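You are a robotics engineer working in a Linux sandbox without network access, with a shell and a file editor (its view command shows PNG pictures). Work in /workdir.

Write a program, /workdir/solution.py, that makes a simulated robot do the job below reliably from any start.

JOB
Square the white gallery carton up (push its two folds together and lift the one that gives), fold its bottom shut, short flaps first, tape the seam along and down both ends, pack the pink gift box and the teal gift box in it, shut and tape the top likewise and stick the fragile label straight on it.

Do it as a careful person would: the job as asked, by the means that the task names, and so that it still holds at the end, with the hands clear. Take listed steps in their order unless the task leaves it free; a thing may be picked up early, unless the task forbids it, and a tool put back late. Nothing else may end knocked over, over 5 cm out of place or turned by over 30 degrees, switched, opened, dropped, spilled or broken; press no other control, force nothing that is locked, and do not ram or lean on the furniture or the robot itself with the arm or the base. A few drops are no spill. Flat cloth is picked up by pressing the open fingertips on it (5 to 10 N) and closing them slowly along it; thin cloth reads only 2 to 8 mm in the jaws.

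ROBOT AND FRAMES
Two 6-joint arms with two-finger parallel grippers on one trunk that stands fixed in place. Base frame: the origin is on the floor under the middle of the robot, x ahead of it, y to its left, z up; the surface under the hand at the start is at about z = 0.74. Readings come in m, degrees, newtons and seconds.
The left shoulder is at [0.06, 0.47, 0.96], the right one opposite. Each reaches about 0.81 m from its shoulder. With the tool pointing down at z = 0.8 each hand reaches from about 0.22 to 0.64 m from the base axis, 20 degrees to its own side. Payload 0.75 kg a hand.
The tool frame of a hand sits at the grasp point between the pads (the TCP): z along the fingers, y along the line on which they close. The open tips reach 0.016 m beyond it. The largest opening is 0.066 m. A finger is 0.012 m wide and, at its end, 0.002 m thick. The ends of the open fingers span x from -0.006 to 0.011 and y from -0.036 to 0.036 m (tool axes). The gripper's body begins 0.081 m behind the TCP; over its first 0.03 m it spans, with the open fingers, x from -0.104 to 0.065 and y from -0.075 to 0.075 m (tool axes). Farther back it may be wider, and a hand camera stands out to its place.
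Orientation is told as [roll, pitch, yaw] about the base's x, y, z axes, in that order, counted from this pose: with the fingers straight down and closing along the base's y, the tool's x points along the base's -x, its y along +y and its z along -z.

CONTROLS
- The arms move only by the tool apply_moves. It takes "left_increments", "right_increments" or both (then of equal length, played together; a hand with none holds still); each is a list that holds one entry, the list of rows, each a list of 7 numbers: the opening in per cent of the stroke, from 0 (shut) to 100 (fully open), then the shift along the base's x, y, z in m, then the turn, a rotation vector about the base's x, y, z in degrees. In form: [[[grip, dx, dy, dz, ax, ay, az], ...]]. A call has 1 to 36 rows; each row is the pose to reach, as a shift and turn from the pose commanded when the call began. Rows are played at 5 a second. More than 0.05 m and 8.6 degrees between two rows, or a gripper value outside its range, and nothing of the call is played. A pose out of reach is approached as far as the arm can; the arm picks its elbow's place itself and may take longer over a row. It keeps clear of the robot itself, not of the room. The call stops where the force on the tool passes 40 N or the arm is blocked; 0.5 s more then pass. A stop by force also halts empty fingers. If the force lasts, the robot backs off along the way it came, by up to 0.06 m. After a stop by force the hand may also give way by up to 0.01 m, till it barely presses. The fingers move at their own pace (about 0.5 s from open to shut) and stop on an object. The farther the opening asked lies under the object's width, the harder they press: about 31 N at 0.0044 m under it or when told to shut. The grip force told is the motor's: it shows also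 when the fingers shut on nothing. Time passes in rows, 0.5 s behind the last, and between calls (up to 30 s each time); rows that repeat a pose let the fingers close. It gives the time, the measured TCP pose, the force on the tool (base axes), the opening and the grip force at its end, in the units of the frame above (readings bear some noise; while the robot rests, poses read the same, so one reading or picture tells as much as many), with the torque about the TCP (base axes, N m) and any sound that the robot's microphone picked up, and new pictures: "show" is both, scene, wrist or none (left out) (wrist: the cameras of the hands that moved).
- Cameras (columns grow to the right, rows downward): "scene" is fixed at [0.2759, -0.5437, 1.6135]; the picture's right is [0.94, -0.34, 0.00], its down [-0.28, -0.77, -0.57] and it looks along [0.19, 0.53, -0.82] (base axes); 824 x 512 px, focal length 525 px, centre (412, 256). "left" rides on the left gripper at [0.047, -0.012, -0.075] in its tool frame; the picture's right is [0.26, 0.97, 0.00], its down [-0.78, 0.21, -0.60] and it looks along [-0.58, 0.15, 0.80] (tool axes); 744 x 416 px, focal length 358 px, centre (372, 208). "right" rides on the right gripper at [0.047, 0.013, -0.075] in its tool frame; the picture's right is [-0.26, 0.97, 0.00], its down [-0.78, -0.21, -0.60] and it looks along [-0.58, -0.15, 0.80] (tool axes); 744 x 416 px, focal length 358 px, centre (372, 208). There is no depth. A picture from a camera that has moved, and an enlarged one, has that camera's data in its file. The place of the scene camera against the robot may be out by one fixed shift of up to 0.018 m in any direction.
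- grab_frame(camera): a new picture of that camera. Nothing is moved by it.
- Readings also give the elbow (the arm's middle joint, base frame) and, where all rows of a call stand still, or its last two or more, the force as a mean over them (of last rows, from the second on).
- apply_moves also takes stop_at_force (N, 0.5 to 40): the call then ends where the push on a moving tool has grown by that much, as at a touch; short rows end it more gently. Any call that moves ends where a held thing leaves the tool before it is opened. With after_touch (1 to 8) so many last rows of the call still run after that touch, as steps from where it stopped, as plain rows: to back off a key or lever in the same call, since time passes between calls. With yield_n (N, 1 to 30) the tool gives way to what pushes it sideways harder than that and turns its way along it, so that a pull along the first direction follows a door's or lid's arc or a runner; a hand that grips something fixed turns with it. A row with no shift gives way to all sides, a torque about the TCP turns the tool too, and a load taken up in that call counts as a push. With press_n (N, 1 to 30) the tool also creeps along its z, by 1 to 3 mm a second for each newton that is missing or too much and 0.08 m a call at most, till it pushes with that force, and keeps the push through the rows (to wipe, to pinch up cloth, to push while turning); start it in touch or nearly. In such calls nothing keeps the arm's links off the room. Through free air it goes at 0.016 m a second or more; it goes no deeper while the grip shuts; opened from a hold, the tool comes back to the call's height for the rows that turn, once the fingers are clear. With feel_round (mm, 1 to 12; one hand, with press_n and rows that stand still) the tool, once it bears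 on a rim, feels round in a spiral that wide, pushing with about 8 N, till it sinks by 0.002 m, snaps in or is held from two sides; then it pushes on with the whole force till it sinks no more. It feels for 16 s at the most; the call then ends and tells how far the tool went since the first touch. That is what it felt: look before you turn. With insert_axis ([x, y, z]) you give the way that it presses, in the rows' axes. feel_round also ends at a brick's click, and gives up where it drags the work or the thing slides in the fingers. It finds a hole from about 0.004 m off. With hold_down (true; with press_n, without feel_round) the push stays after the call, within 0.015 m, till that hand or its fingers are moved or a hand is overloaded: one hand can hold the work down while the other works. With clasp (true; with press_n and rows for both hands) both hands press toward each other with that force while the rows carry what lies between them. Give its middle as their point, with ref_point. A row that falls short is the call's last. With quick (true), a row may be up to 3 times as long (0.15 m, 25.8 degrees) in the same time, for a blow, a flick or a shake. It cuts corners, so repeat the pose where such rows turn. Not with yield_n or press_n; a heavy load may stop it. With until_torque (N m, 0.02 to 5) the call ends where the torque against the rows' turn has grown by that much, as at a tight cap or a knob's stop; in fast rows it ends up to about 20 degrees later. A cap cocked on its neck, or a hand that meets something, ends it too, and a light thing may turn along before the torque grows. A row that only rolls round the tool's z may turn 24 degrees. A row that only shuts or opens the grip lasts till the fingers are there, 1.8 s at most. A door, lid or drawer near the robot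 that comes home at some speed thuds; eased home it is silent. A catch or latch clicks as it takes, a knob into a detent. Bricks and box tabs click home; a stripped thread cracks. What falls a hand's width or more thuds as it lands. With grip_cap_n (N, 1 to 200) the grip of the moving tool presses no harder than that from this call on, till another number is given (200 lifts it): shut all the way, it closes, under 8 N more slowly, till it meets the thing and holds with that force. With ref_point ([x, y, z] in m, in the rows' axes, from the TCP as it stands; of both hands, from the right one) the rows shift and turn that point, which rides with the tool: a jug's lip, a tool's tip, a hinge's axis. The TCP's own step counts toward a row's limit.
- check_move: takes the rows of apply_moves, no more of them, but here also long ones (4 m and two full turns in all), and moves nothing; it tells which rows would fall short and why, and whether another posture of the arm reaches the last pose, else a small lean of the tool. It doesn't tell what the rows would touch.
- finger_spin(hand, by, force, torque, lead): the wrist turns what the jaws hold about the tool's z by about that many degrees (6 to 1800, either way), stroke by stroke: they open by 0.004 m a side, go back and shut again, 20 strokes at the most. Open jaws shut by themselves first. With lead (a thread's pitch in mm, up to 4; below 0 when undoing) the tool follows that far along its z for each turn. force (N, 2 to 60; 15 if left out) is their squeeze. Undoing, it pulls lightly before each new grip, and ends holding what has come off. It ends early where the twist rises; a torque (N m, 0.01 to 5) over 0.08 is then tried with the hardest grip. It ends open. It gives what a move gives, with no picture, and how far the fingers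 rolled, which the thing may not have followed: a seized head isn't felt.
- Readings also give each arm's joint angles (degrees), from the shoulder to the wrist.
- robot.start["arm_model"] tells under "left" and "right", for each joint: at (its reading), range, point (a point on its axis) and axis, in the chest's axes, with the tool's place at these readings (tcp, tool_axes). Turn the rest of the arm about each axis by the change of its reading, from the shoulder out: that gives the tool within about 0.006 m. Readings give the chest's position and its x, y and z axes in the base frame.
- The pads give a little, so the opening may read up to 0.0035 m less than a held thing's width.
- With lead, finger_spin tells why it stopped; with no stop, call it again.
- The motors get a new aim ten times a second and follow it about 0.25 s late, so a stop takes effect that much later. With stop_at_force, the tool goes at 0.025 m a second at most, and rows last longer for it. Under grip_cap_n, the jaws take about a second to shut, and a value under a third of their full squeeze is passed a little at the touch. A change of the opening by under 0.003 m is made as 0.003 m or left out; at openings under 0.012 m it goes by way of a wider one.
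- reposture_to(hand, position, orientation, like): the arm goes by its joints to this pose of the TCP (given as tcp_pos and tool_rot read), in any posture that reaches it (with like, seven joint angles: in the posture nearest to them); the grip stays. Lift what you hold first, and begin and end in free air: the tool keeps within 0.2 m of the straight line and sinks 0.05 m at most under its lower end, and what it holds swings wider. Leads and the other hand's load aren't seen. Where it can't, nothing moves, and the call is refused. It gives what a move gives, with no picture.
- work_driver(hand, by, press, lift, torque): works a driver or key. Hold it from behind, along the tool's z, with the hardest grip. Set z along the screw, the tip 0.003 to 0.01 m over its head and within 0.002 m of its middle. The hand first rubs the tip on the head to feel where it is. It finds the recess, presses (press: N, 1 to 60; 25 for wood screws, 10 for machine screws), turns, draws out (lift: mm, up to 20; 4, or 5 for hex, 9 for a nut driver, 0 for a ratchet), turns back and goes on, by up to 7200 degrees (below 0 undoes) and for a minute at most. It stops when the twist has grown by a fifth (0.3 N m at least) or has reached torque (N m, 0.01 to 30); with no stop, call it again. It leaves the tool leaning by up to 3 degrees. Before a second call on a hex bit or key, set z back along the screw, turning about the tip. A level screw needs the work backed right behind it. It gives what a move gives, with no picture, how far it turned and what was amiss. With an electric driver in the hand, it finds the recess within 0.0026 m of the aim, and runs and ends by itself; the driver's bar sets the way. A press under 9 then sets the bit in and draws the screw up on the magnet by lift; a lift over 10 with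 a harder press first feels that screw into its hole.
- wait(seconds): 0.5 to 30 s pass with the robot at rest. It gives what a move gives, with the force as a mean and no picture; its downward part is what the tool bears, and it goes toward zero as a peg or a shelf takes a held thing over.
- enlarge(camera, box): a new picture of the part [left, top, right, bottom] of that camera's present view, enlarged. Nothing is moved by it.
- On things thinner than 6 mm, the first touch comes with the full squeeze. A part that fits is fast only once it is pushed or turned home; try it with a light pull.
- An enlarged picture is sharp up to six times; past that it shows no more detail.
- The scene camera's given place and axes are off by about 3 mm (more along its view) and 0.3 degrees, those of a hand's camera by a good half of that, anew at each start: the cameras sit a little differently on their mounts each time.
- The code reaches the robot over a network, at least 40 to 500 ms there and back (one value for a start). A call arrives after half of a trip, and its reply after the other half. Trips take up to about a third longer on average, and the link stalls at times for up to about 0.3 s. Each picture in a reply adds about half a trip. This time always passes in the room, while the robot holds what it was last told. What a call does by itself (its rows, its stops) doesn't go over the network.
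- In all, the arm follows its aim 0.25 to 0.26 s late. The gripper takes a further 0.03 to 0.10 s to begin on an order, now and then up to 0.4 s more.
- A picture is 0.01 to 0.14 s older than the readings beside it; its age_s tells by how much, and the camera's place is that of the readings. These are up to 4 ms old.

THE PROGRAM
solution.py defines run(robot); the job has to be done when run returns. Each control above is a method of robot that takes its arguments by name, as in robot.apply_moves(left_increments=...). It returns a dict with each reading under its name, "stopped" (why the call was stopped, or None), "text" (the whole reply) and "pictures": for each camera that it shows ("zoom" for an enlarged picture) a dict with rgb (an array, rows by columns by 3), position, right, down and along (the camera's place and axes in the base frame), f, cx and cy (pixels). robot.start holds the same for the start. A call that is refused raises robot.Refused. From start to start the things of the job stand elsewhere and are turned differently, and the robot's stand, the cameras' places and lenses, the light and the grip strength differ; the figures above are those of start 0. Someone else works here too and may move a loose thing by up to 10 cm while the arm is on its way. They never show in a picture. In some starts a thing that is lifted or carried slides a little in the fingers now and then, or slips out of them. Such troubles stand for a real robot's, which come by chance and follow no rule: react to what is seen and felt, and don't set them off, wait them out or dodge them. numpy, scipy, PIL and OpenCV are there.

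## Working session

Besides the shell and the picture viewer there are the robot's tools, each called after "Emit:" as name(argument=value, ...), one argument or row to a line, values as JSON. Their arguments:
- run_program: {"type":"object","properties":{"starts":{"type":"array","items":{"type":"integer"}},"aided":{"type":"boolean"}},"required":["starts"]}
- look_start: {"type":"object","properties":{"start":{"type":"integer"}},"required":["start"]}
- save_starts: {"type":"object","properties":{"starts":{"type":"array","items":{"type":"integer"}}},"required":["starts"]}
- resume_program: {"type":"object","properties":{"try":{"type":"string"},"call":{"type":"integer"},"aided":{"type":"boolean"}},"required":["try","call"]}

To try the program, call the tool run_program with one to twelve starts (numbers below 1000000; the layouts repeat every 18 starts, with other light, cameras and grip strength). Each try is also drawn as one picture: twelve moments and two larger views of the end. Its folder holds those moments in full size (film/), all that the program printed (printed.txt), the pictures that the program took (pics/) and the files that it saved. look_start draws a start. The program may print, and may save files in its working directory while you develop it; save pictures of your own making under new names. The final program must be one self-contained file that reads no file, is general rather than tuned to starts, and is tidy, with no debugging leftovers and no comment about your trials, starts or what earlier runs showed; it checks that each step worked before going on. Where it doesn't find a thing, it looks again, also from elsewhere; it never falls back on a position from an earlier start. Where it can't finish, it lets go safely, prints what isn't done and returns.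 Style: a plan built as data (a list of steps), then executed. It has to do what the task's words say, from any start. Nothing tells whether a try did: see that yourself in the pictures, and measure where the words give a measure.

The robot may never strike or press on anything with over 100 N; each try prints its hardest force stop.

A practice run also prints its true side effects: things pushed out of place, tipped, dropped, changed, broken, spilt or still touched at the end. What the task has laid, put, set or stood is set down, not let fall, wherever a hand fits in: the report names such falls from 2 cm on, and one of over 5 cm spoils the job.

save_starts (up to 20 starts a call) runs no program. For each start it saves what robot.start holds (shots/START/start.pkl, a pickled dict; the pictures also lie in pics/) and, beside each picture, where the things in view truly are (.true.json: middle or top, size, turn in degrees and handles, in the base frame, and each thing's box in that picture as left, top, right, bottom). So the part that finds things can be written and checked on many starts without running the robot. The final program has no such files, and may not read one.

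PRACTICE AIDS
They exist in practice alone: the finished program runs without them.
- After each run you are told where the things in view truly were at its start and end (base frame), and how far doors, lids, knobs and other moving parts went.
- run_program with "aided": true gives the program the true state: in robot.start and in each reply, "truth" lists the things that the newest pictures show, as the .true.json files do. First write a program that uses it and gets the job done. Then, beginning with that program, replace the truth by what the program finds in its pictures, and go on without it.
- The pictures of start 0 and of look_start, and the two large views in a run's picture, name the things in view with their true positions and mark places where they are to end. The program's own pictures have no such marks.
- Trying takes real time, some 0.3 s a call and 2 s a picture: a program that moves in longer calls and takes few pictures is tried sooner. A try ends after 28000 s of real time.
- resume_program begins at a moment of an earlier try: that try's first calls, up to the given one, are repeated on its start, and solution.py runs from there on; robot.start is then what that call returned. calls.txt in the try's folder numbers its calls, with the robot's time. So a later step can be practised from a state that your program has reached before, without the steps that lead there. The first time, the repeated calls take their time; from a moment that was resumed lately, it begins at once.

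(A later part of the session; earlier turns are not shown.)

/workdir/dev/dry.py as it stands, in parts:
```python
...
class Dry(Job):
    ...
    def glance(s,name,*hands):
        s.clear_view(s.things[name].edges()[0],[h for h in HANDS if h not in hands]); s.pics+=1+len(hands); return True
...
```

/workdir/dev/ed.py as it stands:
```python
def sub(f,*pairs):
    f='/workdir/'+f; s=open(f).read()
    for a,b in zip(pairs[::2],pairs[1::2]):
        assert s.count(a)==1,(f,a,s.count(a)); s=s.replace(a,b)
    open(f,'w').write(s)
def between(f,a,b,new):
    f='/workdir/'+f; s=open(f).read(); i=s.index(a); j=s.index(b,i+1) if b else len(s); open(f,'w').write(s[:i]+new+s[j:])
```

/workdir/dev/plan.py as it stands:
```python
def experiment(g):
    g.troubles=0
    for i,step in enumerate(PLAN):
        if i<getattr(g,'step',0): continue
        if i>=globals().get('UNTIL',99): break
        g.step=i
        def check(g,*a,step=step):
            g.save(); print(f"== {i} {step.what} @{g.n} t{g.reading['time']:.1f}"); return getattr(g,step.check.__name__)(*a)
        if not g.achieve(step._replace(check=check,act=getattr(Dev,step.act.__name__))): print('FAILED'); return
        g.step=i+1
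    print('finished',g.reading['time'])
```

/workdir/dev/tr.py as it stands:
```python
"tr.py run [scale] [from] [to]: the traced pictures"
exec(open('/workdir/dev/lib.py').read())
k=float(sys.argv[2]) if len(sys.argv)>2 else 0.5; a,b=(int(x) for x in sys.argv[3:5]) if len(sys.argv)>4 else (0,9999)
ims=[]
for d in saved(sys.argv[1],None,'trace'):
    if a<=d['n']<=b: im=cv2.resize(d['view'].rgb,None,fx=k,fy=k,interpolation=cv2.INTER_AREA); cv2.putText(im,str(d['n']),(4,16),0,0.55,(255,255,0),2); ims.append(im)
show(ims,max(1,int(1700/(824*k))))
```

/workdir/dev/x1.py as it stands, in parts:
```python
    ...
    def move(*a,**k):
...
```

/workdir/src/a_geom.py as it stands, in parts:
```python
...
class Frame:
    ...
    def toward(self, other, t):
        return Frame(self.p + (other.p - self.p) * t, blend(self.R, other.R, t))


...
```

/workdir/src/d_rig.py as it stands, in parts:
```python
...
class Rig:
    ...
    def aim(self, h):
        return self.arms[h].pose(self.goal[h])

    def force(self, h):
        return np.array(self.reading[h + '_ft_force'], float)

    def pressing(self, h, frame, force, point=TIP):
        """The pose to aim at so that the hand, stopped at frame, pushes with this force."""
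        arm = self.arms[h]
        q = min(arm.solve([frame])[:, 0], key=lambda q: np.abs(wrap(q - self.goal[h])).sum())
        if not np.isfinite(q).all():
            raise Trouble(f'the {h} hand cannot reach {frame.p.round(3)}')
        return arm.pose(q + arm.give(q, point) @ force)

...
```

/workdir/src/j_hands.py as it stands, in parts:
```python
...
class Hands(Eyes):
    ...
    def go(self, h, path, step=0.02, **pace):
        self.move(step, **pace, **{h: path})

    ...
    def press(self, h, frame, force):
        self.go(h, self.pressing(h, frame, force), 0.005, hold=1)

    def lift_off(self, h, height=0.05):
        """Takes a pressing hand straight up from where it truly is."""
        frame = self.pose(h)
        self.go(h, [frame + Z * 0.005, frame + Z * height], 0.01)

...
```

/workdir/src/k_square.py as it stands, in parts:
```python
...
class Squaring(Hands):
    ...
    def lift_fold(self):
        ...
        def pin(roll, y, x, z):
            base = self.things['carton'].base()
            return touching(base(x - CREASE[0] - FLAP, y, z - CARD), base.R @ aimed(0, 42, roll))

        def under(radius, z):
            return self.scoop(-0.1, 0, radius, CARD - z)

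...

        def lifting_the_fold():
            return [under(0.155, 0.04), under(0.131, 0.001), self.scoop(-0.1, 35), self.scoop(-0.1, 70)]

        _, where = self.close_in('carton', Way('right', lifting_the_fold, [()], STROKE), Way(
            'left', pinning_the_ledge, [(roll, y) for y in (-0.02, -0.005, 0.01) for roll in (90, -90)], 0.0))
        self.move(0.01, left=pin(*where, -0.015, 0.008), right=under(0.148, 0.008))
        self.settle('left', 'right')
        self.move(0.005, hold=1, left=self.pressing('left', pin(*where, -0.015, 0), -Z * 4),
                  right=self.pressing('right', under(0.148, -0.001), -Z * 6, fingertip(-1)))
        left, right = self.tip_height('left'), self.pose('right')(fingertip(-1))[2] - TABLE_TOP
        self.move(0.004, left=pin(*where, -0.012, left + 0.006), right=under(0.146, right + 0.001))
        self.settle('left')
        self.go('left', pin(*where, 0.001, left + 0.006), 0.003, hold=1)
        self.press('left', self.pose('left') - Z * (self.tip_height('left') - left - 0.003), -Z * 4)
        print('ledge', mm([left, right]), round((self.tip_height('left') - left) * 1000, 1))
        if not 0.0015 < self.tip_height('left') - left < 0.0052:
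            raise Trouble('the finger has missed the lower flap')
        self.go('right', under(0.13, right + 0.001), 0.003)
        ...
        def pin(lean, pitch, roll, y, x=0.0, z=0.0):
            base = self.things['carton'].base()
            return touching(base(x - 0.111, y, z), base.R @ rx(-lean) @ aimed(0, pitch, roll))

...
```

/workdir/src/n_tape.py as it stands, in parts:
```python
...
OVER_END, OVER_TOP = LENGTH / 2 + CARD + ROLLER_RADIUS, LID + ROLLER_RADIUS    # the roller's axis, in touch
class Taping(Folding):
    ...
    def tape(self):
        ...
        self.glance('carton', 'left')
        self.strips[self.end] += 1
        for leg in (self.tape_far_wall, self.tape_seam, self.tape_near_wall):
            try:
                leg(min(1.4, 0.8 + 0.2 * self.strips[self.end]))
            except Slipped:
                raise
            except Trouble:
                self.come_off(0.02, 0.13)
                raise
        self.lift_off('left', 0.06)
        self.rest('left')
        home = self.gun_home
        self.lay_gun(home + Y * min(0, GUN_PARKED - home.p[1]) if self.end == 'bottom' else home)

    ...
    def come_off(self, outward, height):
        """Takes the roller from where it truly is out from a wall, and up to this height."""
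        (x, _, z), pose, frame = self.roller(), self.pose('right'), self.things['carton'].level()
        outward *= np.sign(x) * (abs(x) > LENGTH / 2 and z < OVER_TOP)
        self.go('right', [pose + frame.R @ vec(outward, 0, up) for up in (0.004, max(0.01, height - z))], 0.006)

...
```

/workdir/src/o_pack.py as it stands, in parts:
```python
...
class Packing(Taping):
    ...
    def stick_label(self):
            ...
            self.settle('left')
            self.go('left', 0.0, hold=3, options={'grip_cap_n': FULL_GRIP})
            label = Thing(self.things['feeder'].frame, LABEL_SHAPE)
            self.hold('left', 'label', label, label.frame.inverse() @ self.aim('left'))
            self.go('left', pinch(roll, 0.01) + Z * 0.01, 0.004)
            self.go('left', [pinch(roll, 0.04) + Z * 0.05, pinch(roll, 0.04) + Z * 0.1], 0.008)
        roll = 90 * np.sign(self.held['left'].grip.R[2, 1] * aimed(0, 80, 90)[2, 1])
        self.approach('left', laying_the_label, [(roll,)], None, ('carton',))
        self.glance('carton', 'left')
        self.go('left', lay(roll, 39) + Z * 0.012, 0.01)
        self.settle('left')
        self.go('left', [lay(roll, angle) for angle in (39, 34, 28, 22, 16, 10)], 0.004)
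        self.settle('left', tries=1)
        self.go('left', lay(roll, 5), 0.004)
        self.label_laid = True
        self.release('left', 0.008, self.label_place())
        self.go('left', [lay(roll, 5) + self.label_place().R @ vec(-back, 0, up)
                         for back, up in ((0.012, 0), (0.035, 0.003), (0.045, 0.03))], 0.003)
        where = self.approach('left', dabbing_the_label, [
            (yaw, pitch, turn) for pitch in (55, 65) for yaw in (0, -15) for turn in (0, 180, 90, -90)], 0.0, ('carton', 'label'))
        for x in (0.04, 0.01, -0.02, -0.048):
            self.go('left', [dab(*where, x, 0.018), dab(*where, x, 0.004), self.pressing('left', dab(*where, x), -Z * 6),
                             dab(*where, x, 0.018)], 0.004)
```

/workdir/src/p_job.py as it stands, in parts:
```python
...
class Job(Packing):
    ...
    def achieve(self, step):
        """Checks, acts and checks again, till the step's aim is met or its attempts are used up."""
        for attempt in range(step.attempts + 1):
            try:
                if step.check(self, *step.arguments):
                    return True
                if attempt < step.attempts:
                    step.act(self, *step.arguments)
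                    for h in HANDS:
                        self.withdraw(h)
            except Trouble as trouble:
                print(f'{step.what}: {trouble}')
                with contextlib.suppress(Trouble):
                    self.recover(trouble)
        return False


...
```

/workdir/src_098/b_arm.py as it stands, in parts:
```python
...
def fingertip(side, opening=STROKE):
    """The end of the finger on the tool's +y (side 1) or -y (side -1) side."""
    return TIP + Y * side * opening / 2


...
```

```bash
cd /workdir; dev/log 105_start13 30 200; python3 dev/tr.py 105_start13 0.8
```

```text
#### 105_start13
resumed (np.float64(0.0002), -102, '/workdir/runs/102_start13/st/97.pkl')
  see 99 carton 1v b1.00 s0.09 T[ 433 -217  747] psi68 up0.00 sk-88 [0,0,0,0] [0,0,0,0] | d[ 1  5 -1] r[0 0 0] sk-0 [0,0,0,0] [0,0,0,-1]
   100 r lifting_the_fold []
   103 l pinning_the_ledge [-90, 0.01]
  see 107 carton 3v b1.00 s0.04 T[ 433 -217  746] psi68 up0.00 sk-88 [0,0,0,0] [0,0,0,0] | d[ 1  5 -1] r[0 0 0] sk-0 [0,0,0,-1] [1,0,0,-1]
from [ 275 -340  748] to [ 272 -342  737] turn 0.8
0.00 [ 275 -340  748] F [-5.2  1.7  5.1] T [0.26, -0.08, -0.03] eff [  4.    4.8 -10.1] lag [ 0.3 -0.2  0.1  0.5 -0.3 -0.2] [  2.  20. 158. 108.  45. -87.]
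0.12 [ 277 -341  747] F [-2.6 -1.5  6.2] T [0.08, 0.04, 0.05] eff [-1.3  1.2 -2. ] lag [ 0.2  0.   0.2 -0.1 -0.1  0.2] [  2.  20. 157. 109.  45. -88.]
0.25 [ 276 -342  745] F [-2.5 -0.9  5.6] T [-0.15, 0.09, 0.05] eff [-4.6 -0.7  3.3] lag [ 0.2 -0.2  0.1 -0.4 -0.1  0.7] [  2.  20. 157. 110.  45. -89.]
0.38 [ 277 -342  744] F [-3.  -1.8  6.3] T [-0.26, 0.1, 0.04] eff [-6.3 -3.5  7.9] lag [-0.  -0.1  0.2 -0.7  0.   0.6] [  2.  21. 157. 111.  45. -90.]
0.50 [ 276 -342  742] F [-2.5  1.1  7.1] T [-0.31, 0.17, 0.02] eff [-5.1 -1.8  4.4] lag [ 0.1 -0.3  0.2 -0.4 -0.1  0.7] [  2.  21. 157. 111.  45. -90.]
0.62 [ 276 -342  741] F [-5.6 -3.8 10. ] T [-0.06, 0.05, 0.0] eff [-1.6  1.9 -3.7] lag [ 0.3 -0.   0.2 -0.2 -0.2  0.3] [  2.  22. 157. 111.  45. -90.]
0.75 [ 276 -342  741] F [-7.8 -5.5 16.3] T [-0.24, 0.28, -0.08] eff [ 2.3  4.5 -9.2] lag [ 0.3  0.4  0.1  0.1 -0.2 -0.2] [  2.  22. 157. 111.  45. -90.]
0.88 [ 276 -342  741] F [-7.6 -8.4 23.8] T [-0.77, 0.59, 0.08] eff [  5.1   6.3 -13.2] lag [ 0.3  0.8  0.   0.4 -0.1 -0.5] [  2.  22. 157. 111.  45. -90.]
  STOP 124 stopped in row 3 (right hand): the force on the tool passed its limit at 45 N (the readings are from after the
TROUBLE Trouble('the move was stopped: stopped in row 3 (right hand): the force on the tool passed its limit at 45 N (the readings are from after the stop); the commanded pose is now the measured one') ['experiment:2592', 'lift_fold:1628', 'move:2586', 'move:510', 'play:483']
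end call 124 real 27 cpu 2Traceback (most recent call last):
  File "/workdir/dev/tr.py", line 7, in <module>
    show(ims,max(1,int(1700/(824*k))))
    ~~~~^^^^^^^^^^^^^^^^^^^^^^^^^^^^^^
  File "<string>", line 33, in show
ValueError: max() iterable argument is empty
```

View /workdir/pics/m.png

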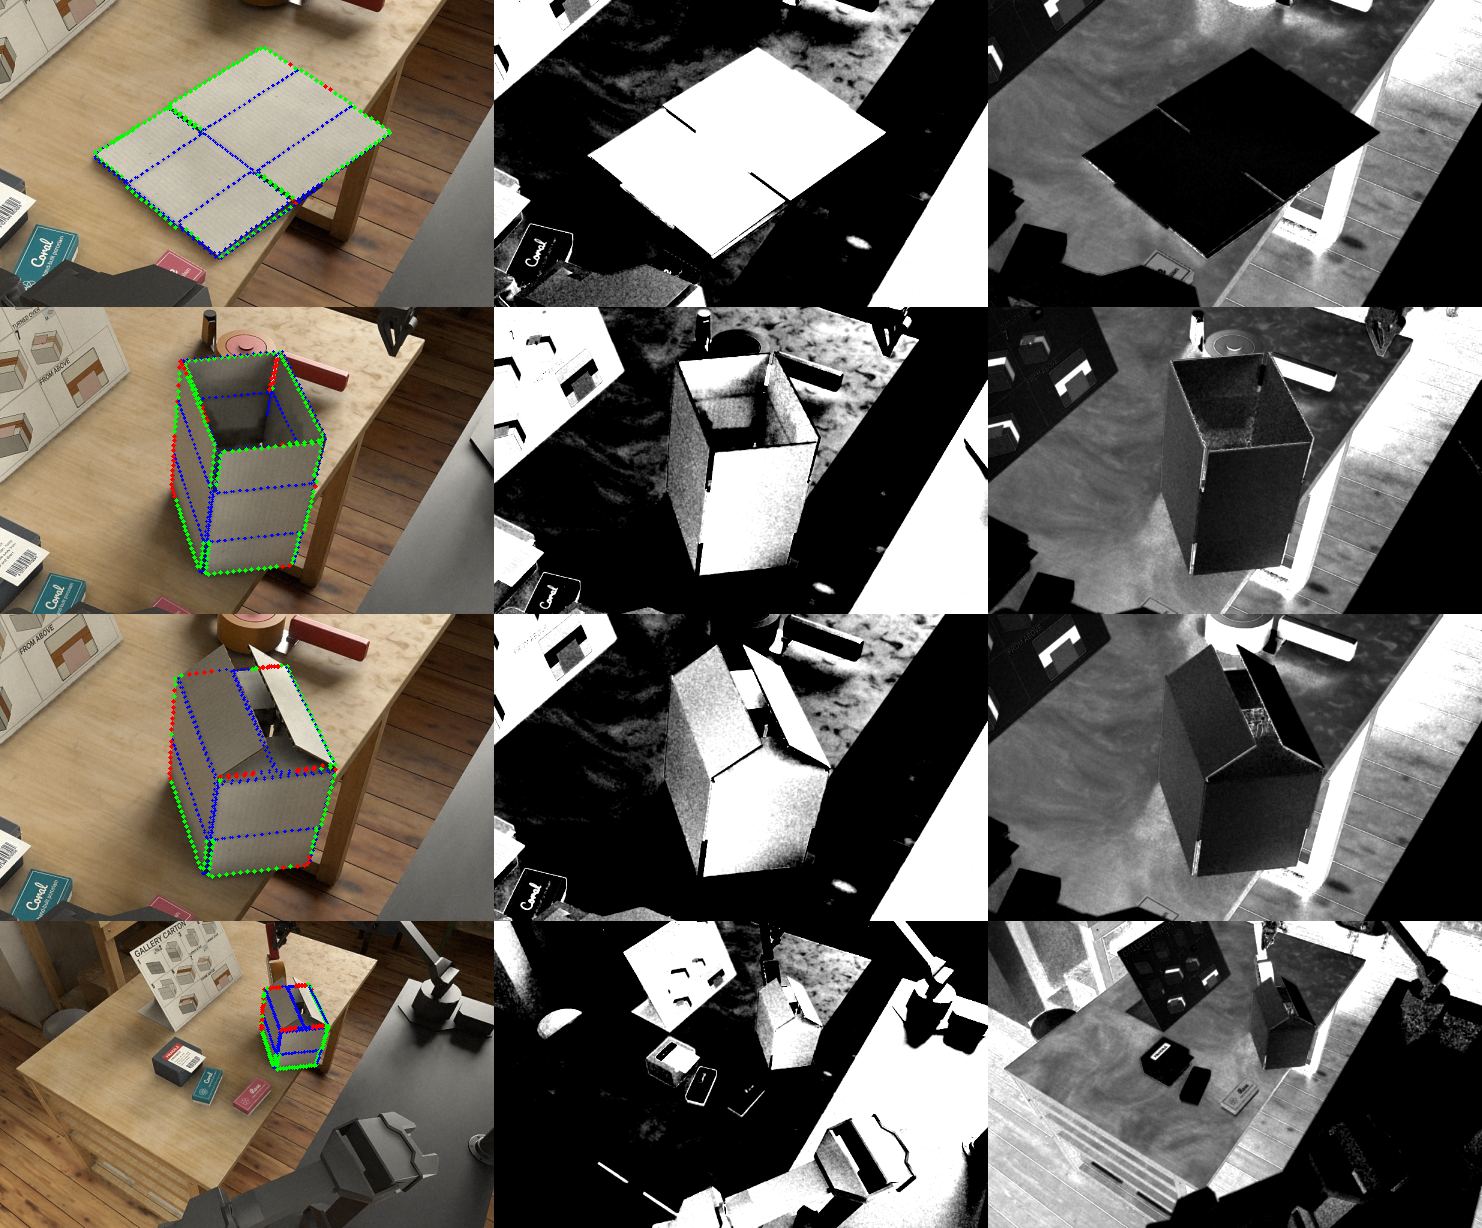

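```bash
cd /workdir; cat > /tmp/e1.py <<'EOF'
exec(open('/workdir/dev/ed.py').read())
sub('src/k_square.py','''        self.move(0.005, hold=1, left=self.pressing('left', pin(*where, -0.015, 0), -Z * 4),
                  right=self.pressing('right', under(0.148, -0.001), -Z * 6, fingertip(-1)))
''','''        self.press('left', pin(*where, -0.015, 0), -Z * 4)
        self.feel_down('right', self.pressing('right', under(0.148, -0.001), -Z * 6, fingertip(-1)))
''')
sub('src/j_hands.py','''    def lift_off(self''','''    def feel_down(self, h, frame):
        """Goes down to the frame in short steps, and no farther than to a firm touch; a folded arm is stiff."""
        start = self.aim(h)
        for t in np.linspace(0.4, 1, 7):
            self.go(h, start.toward(frame, t), 0.004, hold=1)
            if self.force(h)[2] > 16:
                return

    def lift_off(self''')
sub('src/o_pack.py','''        for x in (0.04, 0.01, -0.02, -0.048):
''','''        self.glance('carton', 'left')
        for x in (0.04, 0.01, -0.02, -0.048):
''')
EOF
python3 /tmp/e1.py; dev/mk dev/plan.py PATIENCE=8; timeout 500 python3 dev/dry.py 2 2>&1 | tail -8; cat dev/sum
```

```text
built
2 tape the bottom: the right hand cannot reach [ 0.645 -0.392  0.958] (joints [-10.  nan  nan  nan  nan  nan]) ['tape:53', 'tape:123', 'come_off:170', 'go:22', 'move:169'] [] ['slide:58 l-pink gift box -5', 'slide:59 l-pink gift box -5']
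#!/usr/bin/env python3
"sum first [last] [most lines]: one short account per try"
import sys,glob,re,subprocess,itertools
a=int(sys.argv[1]); b=int(sys.argv[2]) if len(sys.argv)>2 else 999; most=int(sys.argv[3]) if len(sys.argv)>3 else 14
for d in sorted(glob.glob('/workdir/runs/*')):
    k=d.split('/')[-1]
    if not a<=int(k[:3])<=b: continue
    L=subprocess.run(['/workdir/dev/log',k,'5000','150'],capture_output=True,text=True).stdout.split('\n')
    steps=[re.match(r'== (\d+) .*@(\d+)',l).groups() for l in L if re.match(r'== \d',l)]
    print(L[0],' '.join(f"{s}@{','.join(x[1] for x in g)}" for s,g in itertools.groupby(steps,lambda x:x[0])))
    out=[]
    for l in L[1:]:
        m=re.search(r'[| ]d\[([^\]]*)\]',l); far=m and max(abs(int(x)) for x in m.group(1).split())>9
        if l.startswith('  see') or l.startswith('  fold') or l.startswith('  search'):
            if far: out.append(l)
        elif l and not re.match(r'==|   \d+ [lr] |  gun |resumed|gauge|share|ledge|tape (scene|right)|tape left #{18}|end call',l) and not re.search(r"heard: (rip|snap|, )+'",l): out.append(l)
    if len(out)>most: out=out[:most-4]+[f'   ... {len(out)-most} more']+out[-4:]
    for l in out: print(l[:330])
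```

```bash
cd /workdir; grep -n "see_gun" dev/dry.py; cat > /tmp/e1.py <<'EOF'
exec(open('/workdir/dev/ed.py').read())
sub('src/n_tape.py','''                self.come_off(0.02, 0.13)
''','''                with contextlib.suppress(Trouble):
                    self.come_off(0.015, OVER_TOP + 0.015)
''')
EOF
python3 /tmp/e1.py; sed -i 's/def see_gun(s): pass/def see_gun(s): return True/' dev/dry.py; grep -n "see_gun" dev/dry.py;  timeout 500 python3 dev/dry.py 2 2>&1 | tail -8
```

```text
47:    def see_gun(s,*a): pass
47:    def see_gun(s,*a): pass
2 tape the bottom: the gun was not seen in the hand ['tape:53', 'tape:119'] [] ['slide:58 l-pink gift box -5', 'slide:59 l-pink gift box -5']
```

```bash
cd /workdir; sed -i 's/def see_gun(s,\*a): pass/def see_gun(s,*a): return True/' dev/dry.py; timeout 500 python3 dev/dry.py 2 7 2>&1 | tail -8; dev/mk dev/plan.py PATIENCE=8
```

```text
2 tape the bottom: the gun has run off the carton ['tape:53', 'tape:119'] [] ['slide:58 l-pink gift box -5', 'slide:59 l-pink gift box -5']
7 tape the bottom: the gun has run off the carton ['tape:53', 'tape:119'] [] []
built
```

```bash
cd /workdir; sed -i 's/^    def see_gun(s,\*a): return True/&\n    def roller(s,twist=0): r=super().roller(twist); r[2]=max(r[2],OVER_TOP-0.004) if abs(r[0])<0.103 else r[2]; return r/' dev/dry.py; timeout 500 python3 dev/dry.py 7 2>&1 | tail -8; dev/mk dev/plan.py PATIENCE=8
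```

```text
7 ok [(0.3, 'dabbing_the_label')] ['roll_to:155 r-trunk -6', 'tape_near_wall:245 r-trunk -2']
built
```

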